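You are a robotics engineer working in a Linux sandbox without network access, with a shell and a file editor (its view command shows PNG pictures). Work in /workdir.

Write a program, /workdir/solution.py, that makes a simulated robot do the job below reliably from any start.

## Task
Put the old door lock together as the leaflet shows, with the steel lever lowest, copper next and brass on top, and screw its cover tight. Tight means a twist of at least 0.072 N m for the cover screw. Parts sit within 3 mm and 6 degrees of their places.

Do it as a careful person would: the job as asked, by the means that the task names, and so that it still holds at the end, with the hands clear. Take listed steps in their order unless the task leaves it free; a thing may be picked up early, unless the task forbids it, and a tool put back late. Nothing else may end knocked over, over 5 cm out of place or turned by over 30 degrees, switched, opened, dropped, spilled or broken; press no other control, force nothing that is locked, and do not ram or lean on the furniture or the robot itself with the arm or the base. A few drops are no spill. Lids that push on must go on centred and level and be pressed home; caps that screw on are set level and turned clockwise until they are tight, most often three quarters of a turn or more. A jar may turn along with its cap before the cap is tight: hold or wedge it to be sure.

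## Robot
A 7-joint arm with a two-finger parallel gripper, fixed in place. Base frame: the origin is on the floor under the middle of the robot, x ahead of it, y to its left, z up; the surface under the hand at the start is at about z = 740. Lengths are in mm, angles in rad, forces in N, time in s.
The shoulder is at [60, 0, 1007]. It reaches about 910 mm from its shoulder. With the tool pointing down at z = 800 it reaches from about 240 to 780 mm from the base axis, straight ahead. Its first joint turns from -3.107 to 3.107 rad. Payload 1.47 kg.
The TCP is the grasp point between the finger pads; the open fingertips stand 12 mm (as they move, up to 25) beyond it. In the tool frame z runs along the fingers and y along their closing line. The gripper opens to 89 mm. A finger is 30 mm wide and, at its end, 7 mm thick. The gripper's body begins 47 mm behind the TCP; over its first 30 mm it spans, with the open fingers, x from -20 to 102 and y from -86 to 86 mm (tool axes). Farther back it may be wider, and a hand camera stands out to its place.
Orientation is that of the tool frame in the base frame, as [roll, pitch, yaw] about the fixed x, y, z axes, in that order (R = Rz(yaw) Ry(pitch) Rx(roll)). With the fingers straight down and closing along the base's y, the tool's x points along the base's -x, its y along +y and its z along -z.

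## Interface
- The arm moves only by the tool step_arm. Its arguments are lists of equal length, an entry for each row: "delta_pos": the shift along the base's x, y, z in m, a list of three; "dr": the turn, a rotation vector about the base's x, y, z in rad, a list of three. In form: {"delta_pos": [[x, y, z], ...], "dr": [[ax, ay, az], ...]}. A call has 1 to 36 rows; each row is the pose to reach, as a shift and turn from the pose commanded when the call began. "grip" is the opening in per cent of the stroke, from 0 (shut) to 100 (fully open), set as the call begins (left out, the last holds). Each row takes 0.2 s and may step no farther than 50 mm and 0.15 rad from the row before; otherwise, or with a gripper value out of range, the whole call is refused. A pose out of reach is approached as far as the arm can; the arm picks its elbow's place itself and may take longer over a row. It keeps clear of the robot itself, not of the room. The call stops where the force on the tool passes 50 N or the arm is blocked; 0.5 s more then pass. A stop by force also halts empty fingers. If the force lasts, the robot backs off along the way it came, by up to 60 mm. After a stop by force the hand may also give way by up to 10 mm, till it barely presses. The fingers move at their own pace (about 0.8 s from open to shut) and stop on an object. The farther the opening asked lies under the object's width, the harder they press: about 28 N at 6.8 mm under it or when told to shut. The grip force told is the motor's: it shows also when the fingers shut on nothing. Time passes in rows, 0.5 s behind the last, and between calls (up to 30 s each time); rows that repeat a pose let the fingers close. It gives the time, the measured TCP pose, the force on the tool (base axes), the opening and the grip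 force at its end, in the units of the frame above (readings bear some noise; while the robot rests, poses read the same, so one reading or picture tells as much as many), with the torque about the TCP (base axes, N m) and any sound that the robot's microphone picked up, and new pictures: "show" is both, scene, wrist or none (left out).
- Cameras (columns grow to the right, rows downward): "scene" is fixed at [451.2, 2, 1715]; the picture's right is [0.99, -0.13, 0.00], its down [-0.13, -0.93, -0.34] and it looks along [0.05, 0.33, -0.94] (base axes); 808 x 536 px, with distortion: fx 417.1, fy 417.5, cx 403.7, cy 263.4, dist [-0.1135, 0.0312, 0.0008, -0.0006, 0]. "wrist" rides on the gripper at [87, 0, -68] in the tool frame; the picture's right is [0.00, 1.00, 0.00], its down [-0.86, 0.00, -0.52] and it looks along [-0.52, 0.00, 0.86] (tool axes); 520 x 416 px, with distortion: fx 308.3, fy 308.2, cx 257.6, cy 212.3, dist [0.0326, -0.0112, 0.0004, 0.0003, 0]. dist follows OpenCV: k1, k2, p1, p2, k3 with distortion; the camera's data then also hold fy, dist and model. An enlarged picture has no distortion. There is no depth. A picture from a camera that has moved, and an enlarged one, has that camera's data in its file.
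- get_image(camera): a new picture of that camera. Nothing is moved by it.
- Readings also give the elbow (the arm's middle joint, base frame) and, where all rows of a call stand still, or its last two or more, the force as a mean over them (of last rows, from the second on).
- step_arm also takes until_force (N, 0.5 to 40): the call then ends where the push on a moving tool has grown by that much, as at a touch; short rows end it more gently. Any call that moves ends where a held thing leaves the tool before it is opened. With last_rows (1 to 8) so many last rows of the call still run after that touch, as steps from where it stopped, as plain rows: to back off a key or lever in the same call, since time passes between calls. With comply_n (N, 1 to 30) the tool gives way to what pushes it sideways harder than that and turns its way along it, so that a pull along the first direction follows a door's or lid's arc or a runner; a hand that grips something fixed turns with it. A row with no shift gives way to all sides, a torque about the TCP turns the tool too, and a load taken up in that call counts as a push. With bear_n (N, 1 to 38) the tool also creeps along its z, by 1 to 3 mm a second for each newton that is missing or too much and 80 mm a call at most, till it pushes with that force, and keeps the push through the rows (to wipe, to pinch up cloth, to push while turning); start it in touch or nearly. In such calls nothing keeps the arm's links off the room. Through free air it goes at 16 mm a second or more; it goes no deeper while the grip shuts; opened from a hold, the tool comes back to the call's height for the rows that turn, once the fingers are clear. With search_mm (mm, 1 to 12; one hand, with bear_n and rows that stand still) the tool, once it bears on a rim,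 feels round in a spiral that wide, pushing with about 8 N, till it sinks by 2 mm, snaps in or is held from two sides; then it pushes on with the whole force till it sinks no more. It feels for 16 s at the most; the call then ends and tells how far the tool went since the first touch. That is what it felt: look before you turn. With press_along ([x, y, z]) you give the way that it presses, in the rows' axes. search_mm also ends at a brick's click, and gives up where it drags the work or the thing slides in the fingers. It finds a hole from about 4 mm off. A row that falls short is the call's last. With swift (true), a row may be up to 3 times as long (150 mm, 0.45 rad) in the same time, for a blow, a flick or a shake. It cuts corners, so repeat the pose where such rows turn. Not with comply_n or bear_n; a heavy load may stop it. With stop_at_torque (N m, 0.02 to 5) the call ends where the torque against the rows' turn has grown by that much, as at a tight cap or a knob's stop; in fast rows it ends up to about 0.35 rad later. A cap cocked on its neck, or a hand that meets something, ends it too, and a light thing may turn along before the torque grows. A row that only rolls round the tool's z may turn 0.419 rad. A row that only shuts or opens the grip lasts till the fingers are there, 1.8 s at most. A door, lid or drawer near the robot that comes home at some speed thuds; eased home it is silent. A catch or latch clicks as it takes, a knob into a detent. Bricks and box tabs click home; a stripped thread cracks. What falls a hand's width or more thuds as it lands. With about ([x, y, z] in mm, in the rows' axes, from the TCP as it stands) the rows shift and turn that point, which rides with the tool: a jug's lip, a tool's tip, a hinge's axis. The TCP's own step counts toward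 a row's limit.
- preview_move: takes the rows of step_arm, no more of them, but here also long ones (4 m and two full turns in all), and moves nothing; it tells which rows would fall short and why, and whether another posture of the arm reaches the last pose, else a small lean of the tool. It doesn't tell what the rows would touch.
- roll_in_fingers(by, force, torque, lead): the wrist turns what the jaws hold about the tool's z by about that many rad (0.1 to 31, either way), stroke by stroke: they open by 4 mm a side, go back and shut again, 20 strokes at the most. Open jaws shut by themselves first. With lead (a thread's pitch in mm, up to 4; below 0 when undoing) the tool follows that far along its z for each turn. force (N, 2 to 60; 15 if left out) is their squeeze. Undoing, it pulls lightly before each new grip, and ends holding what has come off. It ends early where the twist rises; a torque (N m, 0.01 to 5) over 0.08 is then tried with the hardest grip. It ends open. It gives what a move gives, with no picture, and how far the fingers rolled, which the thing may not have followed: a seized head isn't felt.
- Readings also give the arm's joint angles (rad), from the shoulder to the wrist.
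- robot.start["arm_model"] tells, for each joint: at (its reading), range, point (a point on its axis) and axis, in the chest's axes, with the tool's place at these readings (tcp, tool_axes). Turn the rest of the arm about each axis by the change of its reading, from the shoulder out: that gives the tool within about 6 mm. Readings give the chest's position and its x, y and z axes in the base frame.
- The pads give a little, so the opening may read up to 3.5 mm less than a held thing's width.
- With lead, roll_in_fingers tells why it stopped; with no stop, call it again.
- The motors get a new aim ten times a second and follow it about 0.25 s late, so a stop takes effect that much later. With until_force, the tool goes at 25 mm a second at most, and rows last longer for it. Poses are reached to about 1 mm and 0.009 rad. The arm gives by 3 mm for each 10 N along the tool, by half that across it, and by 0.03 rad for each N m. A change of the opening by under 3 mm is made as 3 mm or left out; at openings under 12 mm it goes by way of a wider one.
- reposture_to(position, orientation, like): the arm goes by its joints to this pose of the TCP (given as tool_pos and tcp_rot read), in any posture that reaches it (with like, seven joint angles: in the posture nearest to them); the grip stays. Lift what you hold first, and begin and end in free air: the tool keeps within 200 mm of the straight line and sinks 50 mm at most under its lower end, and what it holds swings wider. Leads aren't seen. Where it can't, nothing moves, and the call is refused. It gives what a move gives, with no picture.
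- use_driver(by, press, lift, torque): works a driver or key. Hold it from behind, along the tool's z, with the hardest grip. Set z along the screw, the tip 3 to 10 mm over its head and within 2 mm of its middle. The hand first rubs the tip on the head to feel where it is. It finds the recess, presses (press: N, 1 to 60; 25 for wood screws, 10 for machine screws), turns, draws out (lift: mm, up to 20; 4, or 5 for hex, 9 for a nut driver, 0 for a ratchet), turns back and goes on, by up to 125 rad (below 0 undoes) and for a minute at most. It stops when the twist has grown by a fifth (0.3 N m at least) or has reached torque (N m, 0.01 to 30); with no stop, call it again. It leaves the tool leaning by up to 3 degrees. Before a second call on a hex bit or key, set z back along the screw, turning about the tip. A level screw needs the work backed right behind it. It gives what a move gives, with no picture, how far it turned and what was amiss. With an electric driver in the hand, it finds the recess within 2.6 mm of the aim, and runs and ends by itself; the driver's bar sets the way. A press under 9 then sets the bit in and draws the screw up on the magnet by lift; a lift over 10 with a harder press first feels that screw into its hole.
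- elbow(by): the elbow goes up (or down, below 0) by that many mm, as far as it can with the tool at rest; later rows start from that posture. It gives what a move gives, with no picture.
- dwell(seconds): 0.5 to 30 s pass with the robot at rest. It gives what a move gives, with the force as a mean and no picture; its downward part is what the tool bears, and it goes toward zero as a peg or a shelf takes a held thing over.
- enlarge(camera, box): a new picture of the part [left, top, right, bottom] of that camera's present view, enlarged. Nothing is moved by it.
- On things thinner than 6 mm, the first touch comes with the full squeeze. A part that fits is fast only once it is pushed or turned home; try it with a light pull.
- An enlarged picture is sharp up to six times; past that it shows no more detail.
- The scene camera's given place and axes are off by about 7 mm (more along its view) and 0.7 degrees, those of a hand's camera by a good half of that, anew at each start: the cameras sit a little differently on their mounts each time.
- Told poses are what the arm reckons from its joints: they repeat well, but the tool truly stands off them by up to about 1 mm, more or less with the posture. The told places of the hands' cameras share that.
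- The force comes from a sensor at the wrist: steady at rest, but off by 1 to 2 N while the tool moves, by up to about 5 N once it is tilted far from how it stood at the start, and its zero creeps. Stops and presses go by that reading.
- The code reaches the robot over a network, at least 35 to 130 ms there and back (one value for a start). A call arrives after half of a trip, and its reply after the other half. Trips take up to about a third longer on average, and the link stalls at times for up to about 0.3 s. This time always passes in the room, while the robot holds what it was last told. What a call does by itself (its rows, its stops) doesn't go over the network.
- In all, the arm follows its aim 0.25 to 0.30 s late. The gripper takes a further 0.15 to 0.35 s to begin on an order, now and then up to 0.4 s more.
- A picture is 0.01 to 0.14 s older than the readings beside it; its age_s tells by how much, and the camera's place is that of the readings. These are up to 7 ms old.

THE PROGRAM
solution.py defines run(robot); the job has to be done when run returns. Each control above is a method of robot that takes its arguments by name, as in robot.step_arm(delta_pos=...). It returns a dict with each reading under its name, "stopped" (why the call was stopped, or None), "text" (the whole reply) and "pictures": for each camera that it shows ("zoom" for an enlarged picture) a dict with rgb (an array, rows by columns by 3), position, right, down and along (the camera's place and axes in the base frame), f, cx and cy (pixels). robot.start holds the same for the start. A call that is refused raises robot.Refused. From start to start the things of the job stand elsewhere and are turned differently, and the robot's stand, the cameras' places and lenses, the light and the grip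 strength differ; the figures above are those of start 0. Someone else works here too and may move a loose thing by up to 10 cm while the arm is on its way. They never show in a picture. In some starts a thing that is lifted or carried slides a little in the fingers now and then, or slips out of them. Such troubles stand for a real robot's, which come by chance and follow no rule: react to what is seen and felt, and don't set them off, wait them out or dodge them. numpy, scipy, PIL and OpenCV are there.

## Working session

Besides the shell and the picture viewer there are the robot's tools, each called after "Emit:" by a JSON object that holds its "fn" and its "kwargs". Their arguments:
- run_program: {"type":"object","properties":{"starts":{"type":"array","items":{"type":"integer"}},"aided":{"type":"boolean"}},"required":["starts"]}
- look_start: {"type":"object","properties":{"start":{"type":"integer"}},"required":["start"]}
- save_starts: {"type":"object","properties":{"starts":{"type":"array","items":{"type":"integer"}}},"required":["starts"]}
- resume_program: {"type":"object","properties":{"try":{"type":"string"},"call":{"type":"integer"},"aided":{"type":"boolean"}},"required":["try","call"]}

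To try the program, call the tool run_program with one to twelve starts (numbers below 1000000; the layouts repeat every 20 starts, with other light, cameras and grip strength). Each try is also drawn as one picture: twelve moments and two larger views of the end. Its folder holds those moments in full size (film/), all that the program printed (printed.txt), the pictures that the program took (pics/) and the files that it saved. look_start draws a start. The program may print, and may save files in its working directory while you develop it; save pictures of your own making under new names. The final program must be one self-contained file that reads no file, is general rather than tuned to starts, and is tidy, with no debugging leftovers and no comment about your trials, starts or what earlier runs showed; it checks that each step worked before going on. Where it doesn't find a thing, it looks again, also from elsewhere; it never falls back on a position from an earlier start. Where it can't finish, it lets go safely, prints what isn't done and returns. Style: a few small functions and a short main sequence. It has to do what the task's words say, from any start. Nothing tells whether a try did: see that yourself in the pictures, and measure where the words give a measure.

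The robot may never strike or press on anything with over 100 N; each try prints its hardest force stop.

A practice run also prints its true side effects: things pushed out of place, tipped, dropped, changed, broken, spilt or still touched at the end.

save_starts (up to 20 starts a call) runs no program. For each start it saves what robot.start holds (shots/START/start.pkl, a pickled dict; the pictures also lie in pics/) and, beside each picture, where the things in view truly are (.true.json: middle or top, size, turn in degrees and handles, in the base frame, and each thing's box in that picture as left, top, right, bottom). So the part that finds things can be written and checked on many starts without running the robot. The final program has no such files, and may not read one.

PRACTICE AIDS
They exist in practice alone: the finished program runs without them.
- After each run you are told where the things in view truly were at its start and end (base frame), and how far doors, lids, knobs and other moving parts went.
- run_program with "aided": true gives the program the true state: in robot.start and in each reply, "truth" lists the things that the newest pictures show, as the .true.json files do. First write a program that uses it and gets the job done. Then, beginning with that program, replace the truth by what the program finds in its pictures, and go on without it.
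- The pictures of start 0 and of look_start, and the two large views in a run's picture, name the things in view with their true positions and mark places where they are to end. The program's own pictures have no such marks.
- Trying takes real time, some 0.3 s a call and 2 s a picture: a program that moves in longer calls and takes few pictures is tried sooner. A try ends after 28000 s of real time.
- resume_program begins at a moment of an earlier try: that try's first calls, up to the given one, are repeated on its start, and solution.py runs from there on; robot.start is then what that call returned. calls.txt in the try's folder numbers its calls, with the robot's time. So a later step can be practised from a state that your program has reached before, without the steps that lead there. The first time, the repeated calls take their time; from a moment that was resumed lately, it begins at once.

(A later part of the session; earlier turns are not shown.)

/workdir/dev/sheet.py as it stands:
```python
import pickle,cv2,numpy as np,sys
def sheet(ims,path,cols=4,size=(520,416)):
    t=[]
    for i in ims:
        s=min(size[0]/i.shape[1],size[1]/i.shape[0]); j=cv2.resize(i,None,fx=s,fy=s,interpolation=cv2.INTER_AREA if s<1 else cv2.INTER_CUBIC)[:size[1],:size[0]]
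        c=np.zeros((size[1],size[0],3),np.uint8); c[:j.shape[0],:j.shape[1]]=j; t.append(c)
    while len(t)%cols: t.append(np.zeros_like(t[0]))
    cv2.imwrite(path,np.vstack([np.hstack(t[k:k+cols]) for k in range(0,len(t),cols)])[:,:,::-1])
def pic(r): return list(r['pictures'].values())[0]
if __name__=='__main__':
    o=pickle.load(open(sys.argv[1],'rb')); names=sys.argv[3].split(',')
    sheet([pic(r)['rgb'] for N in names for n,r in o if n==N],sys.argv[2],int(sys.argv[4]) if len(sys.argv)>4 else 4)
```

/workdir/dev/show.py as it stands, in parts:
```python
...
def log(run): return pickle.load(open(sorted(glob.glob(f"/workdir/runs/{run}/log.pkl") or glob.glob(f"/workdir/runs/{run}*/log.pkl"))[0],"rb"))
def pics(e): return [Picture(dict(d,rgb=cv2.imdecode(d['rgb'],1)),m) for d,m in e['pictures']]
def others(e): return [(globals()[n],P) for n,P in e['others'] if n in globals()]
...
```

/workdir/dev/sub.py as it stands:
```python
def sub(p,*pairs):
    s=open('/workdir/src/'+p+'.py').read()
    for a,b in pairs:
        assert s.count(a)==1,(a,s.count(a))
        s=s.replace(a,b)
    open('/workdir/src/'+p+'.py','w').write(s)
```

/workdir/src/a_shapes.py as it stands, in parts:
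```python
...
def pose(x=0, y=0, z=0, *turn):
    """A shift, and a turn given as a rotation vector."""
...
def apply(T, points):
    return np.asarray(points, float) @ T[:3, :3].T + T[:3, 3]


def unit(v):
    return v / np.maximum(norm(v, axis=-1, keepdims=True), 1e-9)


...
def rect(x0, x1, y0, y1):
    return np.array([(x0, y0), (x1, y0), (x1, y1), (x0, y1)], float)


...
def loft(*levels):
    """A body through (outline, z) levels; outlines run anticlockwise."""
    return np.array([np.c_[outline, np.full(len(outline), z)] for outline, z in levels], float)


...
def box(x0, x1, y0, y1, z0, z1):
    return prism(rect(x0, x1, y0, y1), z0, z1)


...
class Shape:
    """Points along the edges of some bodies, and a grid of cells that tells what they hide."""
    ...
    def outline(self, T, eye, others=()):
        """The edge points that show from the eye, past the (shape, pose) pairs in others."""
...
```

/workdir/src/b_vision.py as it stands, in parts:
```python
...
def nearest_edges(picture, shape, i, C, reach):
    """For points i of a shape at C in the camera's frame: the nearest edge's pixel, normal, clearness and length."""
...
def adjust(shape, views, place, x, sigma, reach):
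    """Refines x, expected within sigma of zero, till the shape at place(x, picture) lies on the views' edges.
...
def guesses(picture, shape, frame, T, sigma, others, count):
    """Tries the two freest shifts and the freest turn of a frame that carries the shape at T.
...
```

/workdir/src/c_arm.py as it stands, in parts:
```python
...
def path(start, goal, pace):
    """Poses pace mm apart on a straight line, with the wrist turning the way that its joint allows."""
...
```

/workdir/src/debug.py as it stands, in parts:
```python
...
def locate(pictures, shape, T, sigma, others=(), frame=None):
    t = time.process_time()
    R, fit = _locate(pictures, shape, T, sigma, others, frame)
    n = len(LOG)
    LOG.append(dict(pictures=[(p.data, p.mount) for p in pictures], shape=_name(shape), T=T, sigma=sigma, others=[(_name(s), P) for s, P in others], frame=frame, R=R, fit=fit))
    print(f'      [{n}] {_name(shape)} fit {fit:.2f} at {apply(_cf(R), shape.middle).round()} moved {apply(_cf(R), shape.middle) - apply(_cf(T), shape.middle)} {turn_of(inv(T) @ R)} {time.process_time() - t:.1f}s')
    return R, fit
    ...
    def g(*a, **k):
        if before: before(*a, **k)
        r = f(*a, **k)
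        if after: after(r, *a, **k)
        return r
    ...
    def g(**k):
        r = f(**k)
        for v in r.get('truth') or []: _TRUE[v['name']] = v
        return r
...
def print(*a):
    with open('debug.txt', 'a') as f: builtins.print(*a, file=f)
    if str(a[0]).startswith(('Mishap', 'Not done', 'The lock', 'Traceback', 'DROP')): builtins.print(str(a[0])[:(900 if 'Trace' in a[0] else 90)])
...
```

View /workdir/pics/a.png

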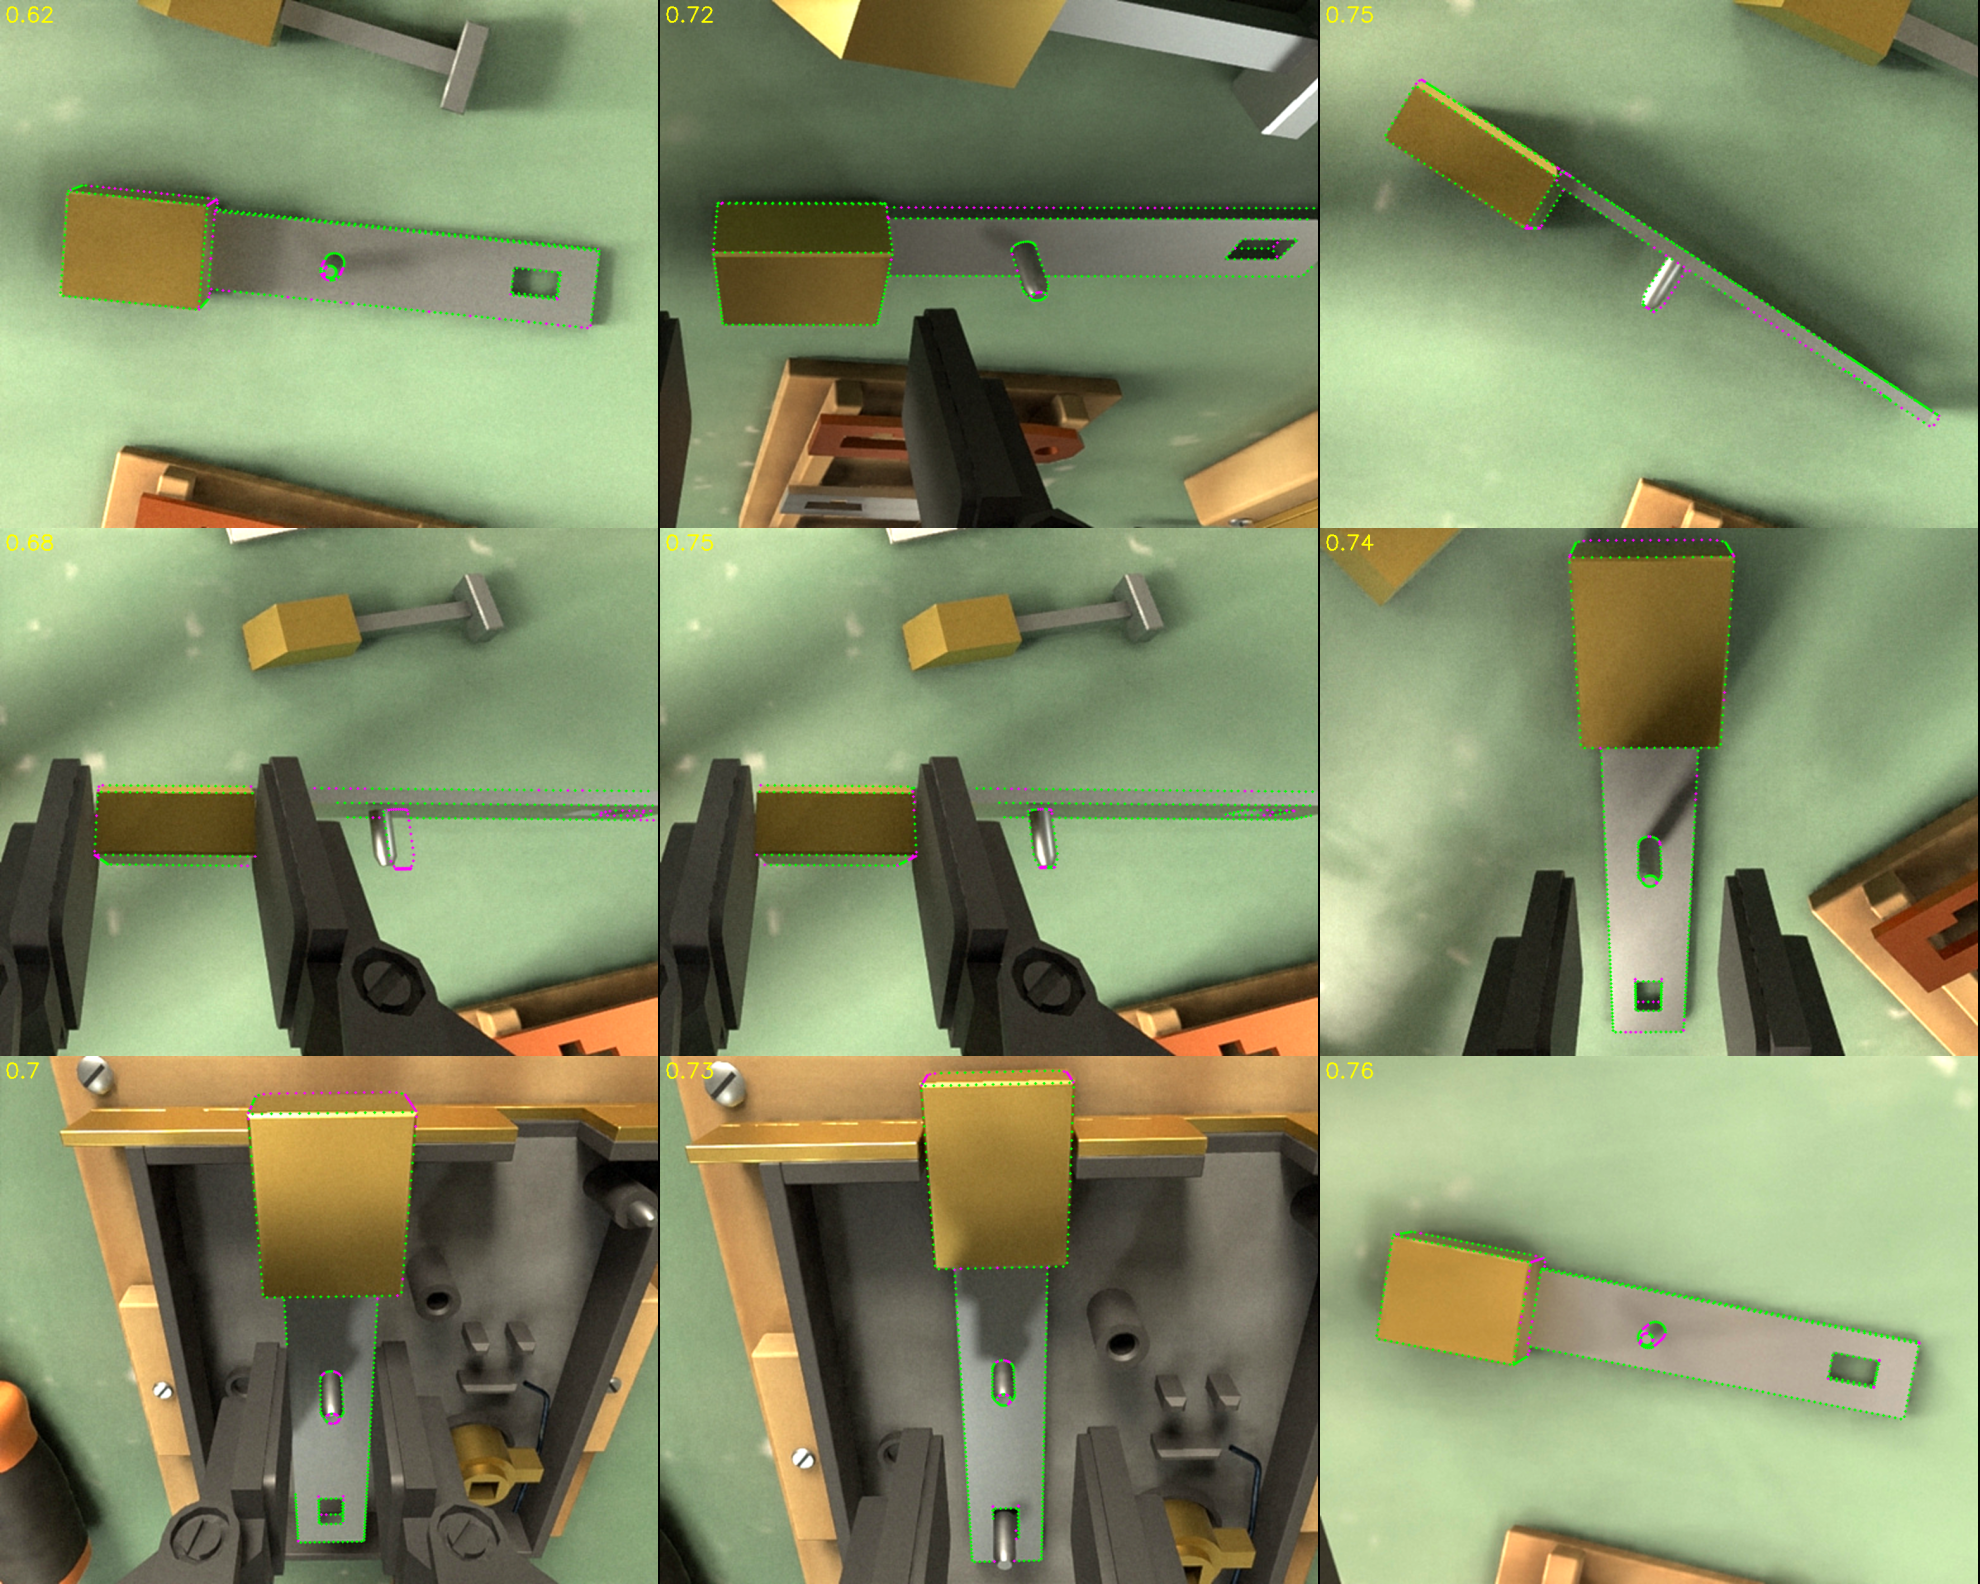

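```bash
cd /workdir; python3 - <<'E'
import sys; sys.path.insert(0,'dev')
from sub import sub
sub('a_shapes',
("""DEAD_BOLT = Shape([box(-65.5, -31.6, -12.8, 12.8, 0, 13.5), box(-31.6, 65.5, -10, 10, 0, 3),
""","""DEAD_BOLT = Shape([bar(-65.5, -31.6, 12.85, 14.1), box(-31.6, 65.5, -10, 10, 0, 3),
"""),
("""LATCH = Shape([loft((rect(-42, -6.4, -9.05, 9.05), 0), (rect(-31.4, -6.4, -9.05, 9.05), 13.5)),
               box(-6.4, 36.5, -3, 3, 0, 7), box(36.5, 42, -11, 11, 0, 12)])
""","""LATCH = Shape([bar(-42, -6.4, 9, 14.5, bevel=10.6), bar(-6.4, 36.5, 3.05, 8), bar(36.5, 41.9, 11.05, 12.5)])
"""),
("""def lathe(x, y, *profile):""","""def bar(x0, x1, half, height, bevel=0):
    \"\"\"A box along x with its lower edges chamfered.\"\"\"
    return loft((rect(x0, x1, 1.2 - half, half - 1.2), 0), (rect(x0, x1, -half, half), 2),
                (rect(x0 + bevel, x1, -half, half), height))


def lathe(x, y, *profile):"""),
("""TRAY = Shape([box(-50, 50, -80, 80, 0, 6), box(-38, -30, -80, 80, 6, 14), box(30, 38, -80, 80, 6, 14)])
""","""TRAY = Shape([box(-50, 50, -80, 80, 0, 5)])
RAILS = Shape([box(-37, -29, -80, 80, 5, 14), box(29, 37, -80, 80, 5, 14)])
"""))
E
cat > dev/t_iso.py <<'E'
from show import *
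def iso(e):
    S=globals()[e['shape']]; A=np.zeros((2,2)); B=np.eye(2)*1e-6; b=w=1e-6; allv=0; n=0
    for p in pics(e):
        i=p.outline(S,e['R'],others(e)); allv+=len(S.outline(e['R'],p.camera[:3,3])); n+=len(i)
        if not len(i): continue
        edge,ac,cl,ln=nearest_edges(p,S,i,inv(p.camera)@e['R'],.25); u=unit(ac)
        A+=(u.T*cl*ln)@u; B+=(u.T*ln)@u; b+=cl@ln; w+=ln.sum()
    return b/w,np.linalg.eigvals(inv(B)@A).real.min(),n/allv
run=sys.argv[1]; L=log(run); import re
seen={}
for n,e in enumerate(L):
    if e['fit']>.38 and e['shape'] in globals() and (len(sys.argv)<3 or e['shape'] in sys.argv[2]):
        key=(e['shape'],*(apply(e['R'],globals()[e['shape']].middle)/12).round(),len(e['pictures']))
        if key not in seen or L[seen[key]]['fit']<e['fit']: seen[key]=n
for key,n in seen.items():
    e=L[n]; f,m,s=iso(e)
    if s*e['fit']>.33: print(n,e['shape'],apply(e['R'],globals()[e['shape']].middle).round(),len(e['pictures']),'fit %.2f now %.2f weakest %.2f shown %.2f'%(e['fit'],f,m,s))
E
cd dev; python3 t_iso.py 022_start4 | cut -c1-110 | head -120
```

```text
0 CASE [569. -43. 751.] 1 fit 0.39 now 0.40 weakest 0.38 shown 1.00
2 CASE [570. -38. 761.] 1 fit 0.55 now 0.55 weakest 0.48 shown 1.00
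29 CASE [572. -37. 762.] 1 fit 0.57 now 0.56 weakest 0.51 shown 0.99
11 CASE [567. -37. 762.] 1 fit 0.66 now 0.66 weakest 0.57 shown 1.00
19 CASE [571. -27. 758.] 1 fit 0.39 now 0.40 weakest 0.34 shown 0.98
25 CASE [571. -38. 758.] 1 fit 0.41 now 0.39 weakest 0.35 shown 1.00
33 RACK [712. 148. 753.] 1 fit 0.45 now 0.45 weakest 0.12 shown 1.00
42 RACK [713.  75. 753.] 1 fit 0.41 now 0.41 weakest 0.17 shown 1.00
229 DEAD_BOLT [636. 192. 749.] 1 fit 0.74 now 0.78 weakest 0.70 shown 1.00
48 LATCH [692. 211. 750.] 1 fit 0.86 now 0.77 weakest 0.63 shown 1.00
51 LEVER16 [556. 183. 757.] 1 fit 0.72 now 0.71 weakest 0.71 shown 1.00
1853 LEVER15 [557. 185. 757.] 1 fit 0.84 now 0.83 weakest 0.82 shown 1.00
75 LEVER16 [493. 185. 757.] 1 fit 0.79 now 0.79 weakest 0.78 shown 1.00
1867 LEVER16 [438. 184. 756.] 1 fit 0.85 now 0.85 weakest 0.78 shown 1.00
1622 LEVER14 [495. 184. 757.] 1 fit 0.92 now 0.91 weakest 0.85 shown 1.00
96 DRIVER [433. -54. 754.] 1 fit 0.78 now 0.77 weakest 0.74 shown 1.00
111 RACK [ 609. -269.  753.] 1 fit 0.82 now 0.81 weakest 0.77 shown 0.84
114 COVER [ 470. -289.  749.] 1 fit 0.68 now 0.67 weakest 0.57 shown 1.00
2048 ROSE [ 788. -244.  747.] 1 fit 0.93 now 0.92 weakest 0.92 shown 1.00
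122 HUB [ 698. -227.  751.] 1 fit 0.75 now 0.74 weakest 0.72 shown 1.00
133 HUB [ 701. -229.  750.] 1 fit 0.73 now 0.71 weakest 0.70 shown 1.00
158 HUB [ 700. -229.  752.] 2 fit 0.48 now 0.47 weakest 0.35 shown 1.00
221 HUB [ 701. -228.  791.] 1 fit 0.73 now 0.70 weakest 0.68 shown 0.86
226 HUB [600. -67. 793.] 2 fit 0.64 now 0.61 weakest 0.59 shown 0.86
228 HUB [599. -67. 772.] 1 fit 0.72 now 0.71 weakest 0.68 shown 0.91
233 DEAD_BOLT [636. 192. 789.] 1 fit 0.73 now 0.67 weakest 0.59 shown 0.82
244 DEAD_BOLT [622. 246. 755.] 1 fit 0.75 now 0.76 weakest 0.57 shown 1.00
242 DEAD_BOLT [633. 242. 755.] 1 fit 0.44 now 0.44 weakest 0.01 shown 1.00
313 DEAD_BOLT [620. 244. 758.] 2 fit 0.54 now 0.54 weakest 0.21 shown 1.00
300 DEAD_BOLT [621. 246. 758.] 2 fit 0.52 now 0.53 weakest 0.20 shown 1.00
277 DEAD_BOLT [632. 244. 757.] 2 fit 0.47 now 0.40 weakest 0.09 shown 1.00
325 DEAD_BOLT [621. 246. 795.] 1 fit 0.60 now 0.61 weakest 0.61 shown 0.78
327 DEAD_BOLT [622. 244. 798.] 1 fit 0.74 now 0.55 weakest 0.33 shown 0.76
324 DEAD_BOLT [621. 246. 796.] 1 fit 0.45 now 0.43 weakest 0.41 shown 0.78
329 DEAD_BOLT [621. 247. 798.] 1 fit 0.74 now 0.60 weakest 0.59 shown 0.78
424 DEAD_BOLT [613. 253. 749.] 1 fit 0.76 now 0.72 weakest 0.51 shown 1.00
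337 DEAD_BOLT [606. 232. 753.] 1 fit 0.46 now 0.30 weakest 0.01 shown 1.00
344 DEAD_BOLT [608. 249. 750.] 1 fit 0.58 now 0.47 weakest 0.30 shown 1.00
401 DEAD_BOLT [612. 252. 750.] 2 fit 0.52 now 0.46 weakest 0.40 shown 1.00
411 DEAD_BOLT [612. 252. 751.] 2 fit 0.45 now 0.44 weakest 0.36 shown 1.00
428 DEAD_BOLT [613. 253. 789.] 1 fit 0.72 now 0.66 weakest 0.53 shown 0.86
431 DEAD_BOLT [553. -14. 793.] 2 fit 0.72 now 0.67 weakest 0.53 shown 0.91
436 DEAD_BOLT [554. -14. 769.] 1 fit 0.78 now 0.74 weakest 0.53 shown 0.94
441 LATCH [693. 210. 783.] 1 fit 0.75 now 0.44 weakest 0.36 shown 0.59
446 LATCH [712. 158. 747.] 1 fit 0.69 now 0.49 weakest 0.41 shown 1.00
513 LATCH [710. 158. 748.] 2 fit 0.47 now 0.40 weakest 0.35 shown 1.00
467 LATCH [712. 156. 753.] 2 fit 0.44 now 0.38 weakest 0.35 shown 1.00
533 LATCH [711. 158. 787.] 1 fit 0.68 now 0.33 weakest 0.26 shown 0.80
531 LATCH [711. 158. 785.] 1 fit 0.70 now 0.25 weakest 0.22 shown 0.80
562 LATCH [540. 209. 774.] 1 fit 0.39 now 0.18 weakest 0.03 shown 1.00
564 LATCH [543. 210. 772.] 1 fit 0.39 now 0.25 weakest 0.23 shown 0.94
569 LATCH [548. 220. 771.] 1 fit 0.48 now 0.38 weakest 0.08 shown 1.00
566 LATCH [549. 219. 775.] 1 fit 0.39 now 0.17 weakest 0.16 shown 1.00
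578 LATCH [664. 208. 750.] 1 fit 0.48 now 0.30 weakest 0.24 shown 1.00
581 LATCH [543. 222. 751.] 1 fit 0.43 now 0.23 weakest 0.21 shown 0.92
582 LATCH [537. 223. 750.] 1 fit 0.42 now 0.22 weakest 0.17 shown 0.80
605 LATCH [666. 206. 756.] 1 fit 0.50 now 0.51 weakest 0.39 shown 1.00
1348 LATCH [749. 178. 752.] 1 fit 0.78 now 0.76 weakest 0.00 shown 0.51
722 LATCH [747. -58. 750.] 1 fit 0.82 now 0.67 weakest 0.17 shown 0.81
720 LATCH [751. -70. 752.] 1 fit 0.67 now 0.58 weakest 0.17 shown 0.60
1357 LATCH [749. 196. 752.] 1 fit 0.80 now 0.80 weakest 0.18 shown 0.55
895 LATCH [614.  44. 796.] 1 fit 0.46 now 0.22 weakest 0.20 shown 0.86
961 LATCH [ 761. -104.  787.] 1 fit 0.52 now 0.35 weakest 0.32 shown 0.85
967 LATCH [ 746. -104.  792.] 1 fit 0.59 now 0.44 weakest 0.20 shown 1.00
965 LATCH [ 758. -116.  789.] 1 fit 0.42 now 0.13 weakest 0.11 shown 0.94
966 LATCH [ 746. -100.  785.] 1 fit 0.55 now 0.37 weakest 0.01 shown 1.00
1048 LATCH [ 592. -218.  768.] 1 fit 0.62 now 0.61 weakest 0.15 shown 0.84
1057 LATCH [ 593. -280.  770.] 1 fit 0.69 now 0.68 weakest 0.05 shown 0.73
1093 LATCH [ 496. -101.  781.] 1 fit 0.53 now 0.50 weakest 0.08 shown 1.00
1411 LATCH [ 496. -114.  795.] 1 fit 0.54 now 0.38 weakest 0.17 shown 0.91
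1409 LATCH [ 496. -113.  795.] 1 fit 0.52 now 0.51 weakest 0.03 shown 0.92
1117 LATCH [496. -94. 767.] 1 fit 0.52 now 0.50 weakest 0.02 shown 0.94
1120 LATCH [496. -85. 773.] 1 fit 0.56 now 0.56 weakest 0.10 shown 0.96
1129 LATCH [ 497. -125.  754.] 1 fit 0.43 now 0.29 weakest 0.23 shown 0.83
1205 LATCH [ 750. -113.  777.] 2 fit 0.41 now 0.37 weakest 0.03 shown 0.99
1186 LATCH [ 760. -117.  779.] 2 fit 0.45 now 0.35 weakest 0.11 shown 0.84
1218 LATCH [750. -34. 796.] 1 fit 0.43 now 0.45 weakest 0.04 shown 1.00
1220 LATCH [751. -35. 793.] 1 fit 0.41 now 0.38 weakest 0.08 shown 1.00
1222 LATCH [750. -29. 795.] 1 fit 0.47 now 0.45 weakest 0.03 shown 1.00
1228 LATCH [751. -33. 774.] 1 fit 0.44 now 0.36 weakest 0.13 shown 0.76
1231 LATCH [751. -47. 774.] 1 fit 0.41 now 0.33 weakest 0.15 shown 0.89
1240 LATCH [751. -15. 782.] 1 fit 0.43 now 0.41 weakest 0.03 shown 0.83
1391 LATCH [ 496. -106.  780.] 1 fit 0.50 now 0.35 weakest 0.15 shown 1.00
1492 LATCH [440. -34. 767.] 1 fit 0.52 now 0.50 weakest 0.05 shown 0.71
1626 LEVER14 [494. 185. 797.] 1 fit 0.87 now 0.84 weakest 0.82 shown 0.93
1694 LEVER14 [485. 166. 755.] 1 fit 0.93 now 0.93 weakest 0.84 shown 1.00
1761 LEVER14 [477. 166. 757.] 2 fit 0.61 now 0.60 weakest 0.44 shown 1.00
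1698 LEVER14 [485. 166. 795.] 1 fit 0.94 now 0.93 weakest 0.81 shown 0.81
1834 LEVER14 [495. 185. 759.] 2 fit 0.54 now 0.54 weakest 0.39 shown 1.00
1848 LEVER14 [553. -35. 787.] 2 fit 0.71 now 0.68 weakest 0.68 shown 0.88
1851 LEVER14 [552. -35. 767.] 1 fit 0.86 now 0.85 weakest 0.84 shown 0.87
1857 LEVER15 [556. 185. 797.] 1 fit 0.80 now 0.79 weakest 0.79 shown 0.91
1862 LEVER15 [552. -35. 786.] 2 fit 0.67 now 0.65 weakest 0.59 shown 0.88
1865 LEVER15 [552. -35. 770.] 1 fit 0.80 now 0.78 weakest 0.72 shown 0.90
1871 LEVER16 [438. 184. 797.] 1 fit 0.78 now 0.76 weakest 0.73 shown 0.90
1873 LEVER16 [423. 168. 757.] 1 fit 0.56 now 0.54 weakest 0.53 shown 1.00
1877 LEVER16 [427. 167. 755.] 1 fit 0.84 now 0.82 weakest 0.77 shown 1.00
1934 LEVER16 [427. 166. 760.] 2 fit 0.46 now 0.44 weakest 0.30 shown 1.00
1884 LEVER16 [426. 167. 754.] 2 fit 0.45 now 0.45 weakest 0.39 shown 1.00
1948 LEVER16 [426. 165. 795.] 1 fit 0.94 now 0.94 weakest 0.76 shown 0.78
1946 LEVER16 [426. 165. 795.] 1 fit 0.95 now 0.94 weakest 0.80 shown 0.78
1958 LEVER16 [433. 161. 756.] 1 fit 0.85 now 0.83 weakest 0.75 shown 1.00
1993 LEVER16 [432. 161. 755.] 2 fit 0.52 now 0.49 weakest 0.43 shown 1.00
2026 LEVER16 [551. -35. 787.] 2 fit 0.67 now 0.66 weakest 0.61 shown 0.87
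2032 LEVER16 [551. -35. 773.] 1 fit 0.77 now 0.76 weakest 0.70 shown 0.89
2037 COVER [ 470. -290.  789.] 1 fit 0.68 now 0.67 weakest 0.57 shown 0.75
2040 COVER [569. -35. 798.] 2 fit 0.75 now 0.73 weakest 0.70 shown 0.76
2046 COVER [569. -35. 785.] 1 fit 0.63 now 0.62 weakest 0.56 shown 0.81
2053 ROSE [ 787. -244.  785.] 1 fit 0.80 now 0.78 weakest 0.71 shown 0.88
2058 ROSE [ 722. -232.  745.] 1 fit 0.79 now 0.77 weakest 0.75 shown 1.00
2118 ROSE [ 721. -232.  745.] 2 fit 0.49 now 0.48 weakest 0.45 shown 1.00
2125 ROSE [ 722. -232.  784.] 1 fit 0.81 now 0.79 weakest 0.75 shown 0.88
2202 ROSE [ 732. -233.  749.] 1 fit 0.82 now 0.81 weakest 0.80 shown 1.00
2237 ROSE [ 732. -232.  745.] 2 fit 0.49 now 0.48 weakest 0.45 shown 1.00
2195 ROSE [ 729. -233.  784.] 1 fit 0.88 now 0.87 weakest 0.80 shown 0.90
2274 ROSE [ 672. -270.  747.] 1 fit 0.90 now 0.90 weakest 0.87 shown 1.00
2309 ROSE [ 672. -269.  746.] 2 fit 0.52 now 0.50 weakest 0.49 shown 1.00
2339 ROSE [ 673. -270.  786.] 1 fit 0.64 now 0.62 weakest 0.60 shown 0.85
2346 ROSE [600. -66. 808.] 2 fit 0.71 now 0.68 weakest 0.68 shown 0.85
2348 ROSE [599. -68. 788.] 1 fit 0.86 now 0.84 weakest 0.83 shown 0.85
```

```bash
cd /workdir; mkdir -p old/src_022; cp src/*.py old/src_022/; python3 - <<'E'
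import sys; sys.path.insert(0,'dev')
from sub import sub
sub('b_vision',
("""    Views are (picture, edge points) pairs. Returns x and the share of the outline that the pictures bear out.
""","""    Views are (picture, edge points) pairs. Returns x and the share of the outline that the pictures bear out,
    which is held down where they bear out edges of one direction only.
"""),
("""        borne = whole = 1e-6
""","""        borne, whole = np.eye(2), np.eye(2) * 3
"""),
("""            borne, whole = borne + clear @ length, whole + length.sum()
""","""            sides = unit(across).T
            borne, whole = borne + sides * clear * length @ sides.T, whole + sides * length @ sides.T
"""),
("""    return x, borne / whole if whole > 15 else 0.0
""","""    weakest = np.linalg.eigvals(inv(whole) @ borne).real.min()
    return x, min((borne.trace() - 2) / (whole.trace() - 6), 1.5 * weakest) if whole.trace() > 21 else 0.0
"""),
("""    starts, step = guesses(pictures[0], shape, frame, T, sigma, others, 3)
    fits = [(T, 0.0)]
    for _, x in starts:
        views = [(p, p.outline(shape, frame @ pose(*x) @ carried, others)) for p in pictures]
        x, fit = adjust(shape, [view for view in views if len(view[1])],
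                        lambda x, picture: inv(picture.camera) @ frame @ pose(*x) @ carried, x, sigma, 1.2 * step)
        fits.append((frame @ pose(*x) @ carried, fit - 0.003 * ((x / sigma) ** 2).sum()))
""","""    starts, step = guesses(pictures[0], shape, frame, T, sigma, others, 3)
    drift = 1e-3 + norm((pictures[-1].camera - pictures[0].camera)[:3, 3]) / 100  # of the camera, between the views
    sigma, fits = np.r_[sigma, drift, drift], [(T, 0.0)]

    def place(x, picture):
        return pose(*x[6:] * (picture is not pictures[0])) @ inv(picture.camera) @ frame @ pose(*x[:6]) @ carried
    for _, x in starts:
        views = [(p, p.outline(shape, frame @ pose(*x) @ carried, others)) for p in pictures]
        x, fit = adjust(shape, [view for view in views if len(view[1])], place, np.r_[x, 0, 0], sigma, 1.2 * step)
        fits.append((frame @ pose(*x[:6]) @ carried, fit - 0.003 * ((x / sigma) ** 2).sum()))
"""))
E
cat > dev/t_two.py <<'E'
from show import *
run=sys.argv[1]; L=log(run)
for a in sys.argv[2:]:
    n=int(a); g=[k for k in range(n-70,n+1) if len(L[k]['pictures'])==2 and L[k]['shape']==L[n]['shape']][:21]
    S=globals()[L[n]['shape']]; out=[]
    for k in g[::7]:
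        e=L[k]; R,f=locate(pics(e),S,e['T'],e['sigma'],others(e),e['frame']); R2,f2=locate(pics(e),S,R,np.minimum(e['sigma'],2),others(e),e['frame'])
        out.append(f"{e['fit']:.2f}->{f:.2f}->{f2:.2f} {apply(R2,S.middle).round(1)}")
    print(n,L[n]['shape'],out)
E
cd dev; python3 t_two.py 022_start4 214 318 422 526 1692 1764 1837 1937 2018 2118 2334; cat regress.py
```

```text
214 HUB ['0.22->0.21->0.22 [ 701.  -228.3  741.3]', '0.22->0.25->0.27 [ 700.5 -227.6  758.2]', '0.48->0.68->0.68 [ 700.1 -229.2  751.7]']
318 DEAD_BOLT ['0.09->0.08->0.08 [622.6 247.4 756.4]', '0.09->0.08->0.09 [623.4 247.3 749.1]', '0.08->0.08->0.08 [622.4 245.7 762.5]']
422 DEAD_BOLT ['0.25->0.24->0.24 [614.5 250.1 747.4]', '0.26->0.25->0.25 [614.5 250.4 742.9]', '0.24->0.22->0.24 [618.3 246.4 752.5]']
526 LATCH ['0.34->0.28->0.32 [710.  157.8 745.5]', '0.27->0.22->0.24 [708.5 155.5 739. ]', '0.33->0.27->0.28 [710.5 155.8 751.1]']
1692 LEVER14 ['0.53->0.79->0.79 [484.7 166.8 755.7]', '0.44->0.78->0.79 [484.7 166.8 755.7]', '0.53->0.78->0.79 [484.7 166.8 755.7]']
1764 LEVER14 ['0.60->0.72->0.73 [475.8 165.4 756.6]', '0.45->0.70->0.73 [475.8 165.4 756.6]', '0.49->0.59->0.73 [475.8 165.4 756.6]']
1837 LEVER14 ['0.50->0.74->0.74 [494.1 184.1 757.2]', '0.41->0.46->0.72 [494.  184.1 757.1]', '0.48->0.72->0.74 [494.1 184.1 757.2]']
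1937 LEVER16 ['0.44->0.74->0.74 [425.8 166.5 755.5]', '0.37->0.61->0.74 [425.8 166.5 755.5]', '0.45->0.73->0.74 [425.8 166.5 755.5]']
2018 LEVER16 ['0.48->0.73->0.76 [432.1 161.  756.4]', '0.49->0.72->0.76 [432.1 161.  756.4]', '0.36->0.62->0.75 [432.1 161.  756.4]']
2118 ROSE ['0.49->0.73->0.73 [ 721.2 -231.8  745.4]', '0.35->0.37->0.48 [ 721.4 -230.9  743.1]', '0.38->0.46->0.73 [ 721.2 -231.8  745.4]']
2334 ROSE ['0.51->0.78->0.53 [ 671.8 -269.2  747.2]', '0.29->0.28->0.49 [ 671.9 -268.8  745.8]', '0.34->0.45->0.52 [ 671.8 -269.2  747.2]']
"""regress.py run... : all logged fits again with the present code; shows those that differ"""
import sys
sys.path.insert(0,'/workdir/dev')
from show import *
for run in sys.argv[1:]:
    L=log(run); d=[]
    for n,e in enumerate(L):
        if e['fit']<0.3 or e['shape']=='KNOB': continue
        sh=globals()[e['shape']]
        R,f=locate(pics(e),sh,e['T'],e['sigma'],others(e),e['frame'])
        off=norm(apply(R,sh.points[::50])-apply(e['R'],sh.points[::50]),axis=1).mean(); d.append(f-e['fit'])
        if abs(f-e['fit'])>0.05: print(run,n,e['shape'],e['sigma'],round(e['fit'],2),'->',round(f,2),'off',round(off,2),flush=True)
    print(run,len(d),np.mean(d))
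```

```bash
cd /workdir/dev; sed -i "s/if e\['fit'\]<0.3 or e\['shape'\]=='KNOB': continue/if e['fit']<0.35 or e['shape'] not in globals() or e['shape'] in ('CASE',) and n<30: continue/; s/if abs(f-e\['fit'\])>0.05:/if abs(f-e['fit'])>0.07 or f<0.42:/" regress.py; (nohup python3 regress.py 018_start22 018_start23 018_start25 018_start27 018_start34 018_start38 > /workdir/pics/regress.txt 2>&1 &); cd /workdir; for r in runs/018_*; do grep -h "KNOB fit" $r/printed.txt | awk '{printf "%s ", $4}'; echo; done; for r in runs/018_*; do grep -h "SCREW fit" $r/printed.txt | awk '{printf "%s ", $4}'; echo; done
```

```text
0.57 0.53 0.48 0.48 0.45 0.45 0.45 0.44 0.56 
0.59 0.54 0.47 0.49 0.45 0.43 0.44 0.43 0.57 
0.59 0.54 0.49 0.49 0.46 0.43 0.43 0.43 0.55 
0.58 0.52 0.47 0.47 0.44 0.42 0.42 0.44 0.58 
0.60 0.53 0.46 0.48 0.45 0.44 0.45 0.43 0.57 
0.59 0.55 0.46 0.47 0.46 0.45 0.46 0.45 0.59 
0.62 0.59 0.55 0.56 0.55 0.51 0.51 0.51 0.61 


0.59 0.53 0.44 0.45 0.45 0.45 0.45 0.45 0.58 
0.56 0.53 0.46 0.46 0.46 0.40 0.41 0.40 0.56 
0.58 0.52 0.43 0.47 0.43 0.34 0.35 0.30 0.29 0.31 0.22 0.10 0.10 0.10 0.11 0.10 0.10 0.10 
0.75 0.72 0.75 0.76 0.65 0.62 0.61 0.59 0.73 0.70 0.75 0.71 0.68 0.69 0.68 
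0.68 0.64 0.53 0.57 0.52 0.56 0.56 0.48 0.70 0.65 0.71 0.73 0.64 0.69 0.63 
0.67 0.64 0.66 0.71 0.60 0.54 0.50 0.48 0.69 0.65 0.73 0.59 0.57 0.62 0.58 
0.69 0.71 0.79 0.79 0.70 0.66 0.63 0.60 0.69 0.64 0.71 0.65 0.67 0.66 0.65 
0.68 0.60 0.72 0.73 0.66 0.66 0.66 0.63 0.66 0.64 0.72 0.64 0.62 0.63 0.63 
0.70 0.65 0.76 0.75 0.66 0.66 0.65 0.63 0.68 0.69 0.73 0.65 0.64 0.66 0.64 0.67 0.66 0.65 0.63 
0.75 0.74 0.80 0.78 0.72 0.69 0.69 0.65 0.72 0.68 0.75 0.71 0.66 0.67 0.68 

0.69 0.68 0.78 0.79 0.73 0.62 0.62 0.58 0.76 0.67 0.75 
0.73 0.70 0.76 0.76 0.69 0.64 0.64 0.58 0.71 0.70 0.70 0.69 0.63 0.70 0.63 
0.63 0.61 0.77 0.78 0.75 0.62 0.62 0.62 0.67 0.60 0.67 0.66 0.61 0.64 0.61 
0.68 0.63 0.76 0.77 0.68 0.65 0.65 0.61 0.68 0.62 0.70 0.64 0.64 0.64 0.61 
```

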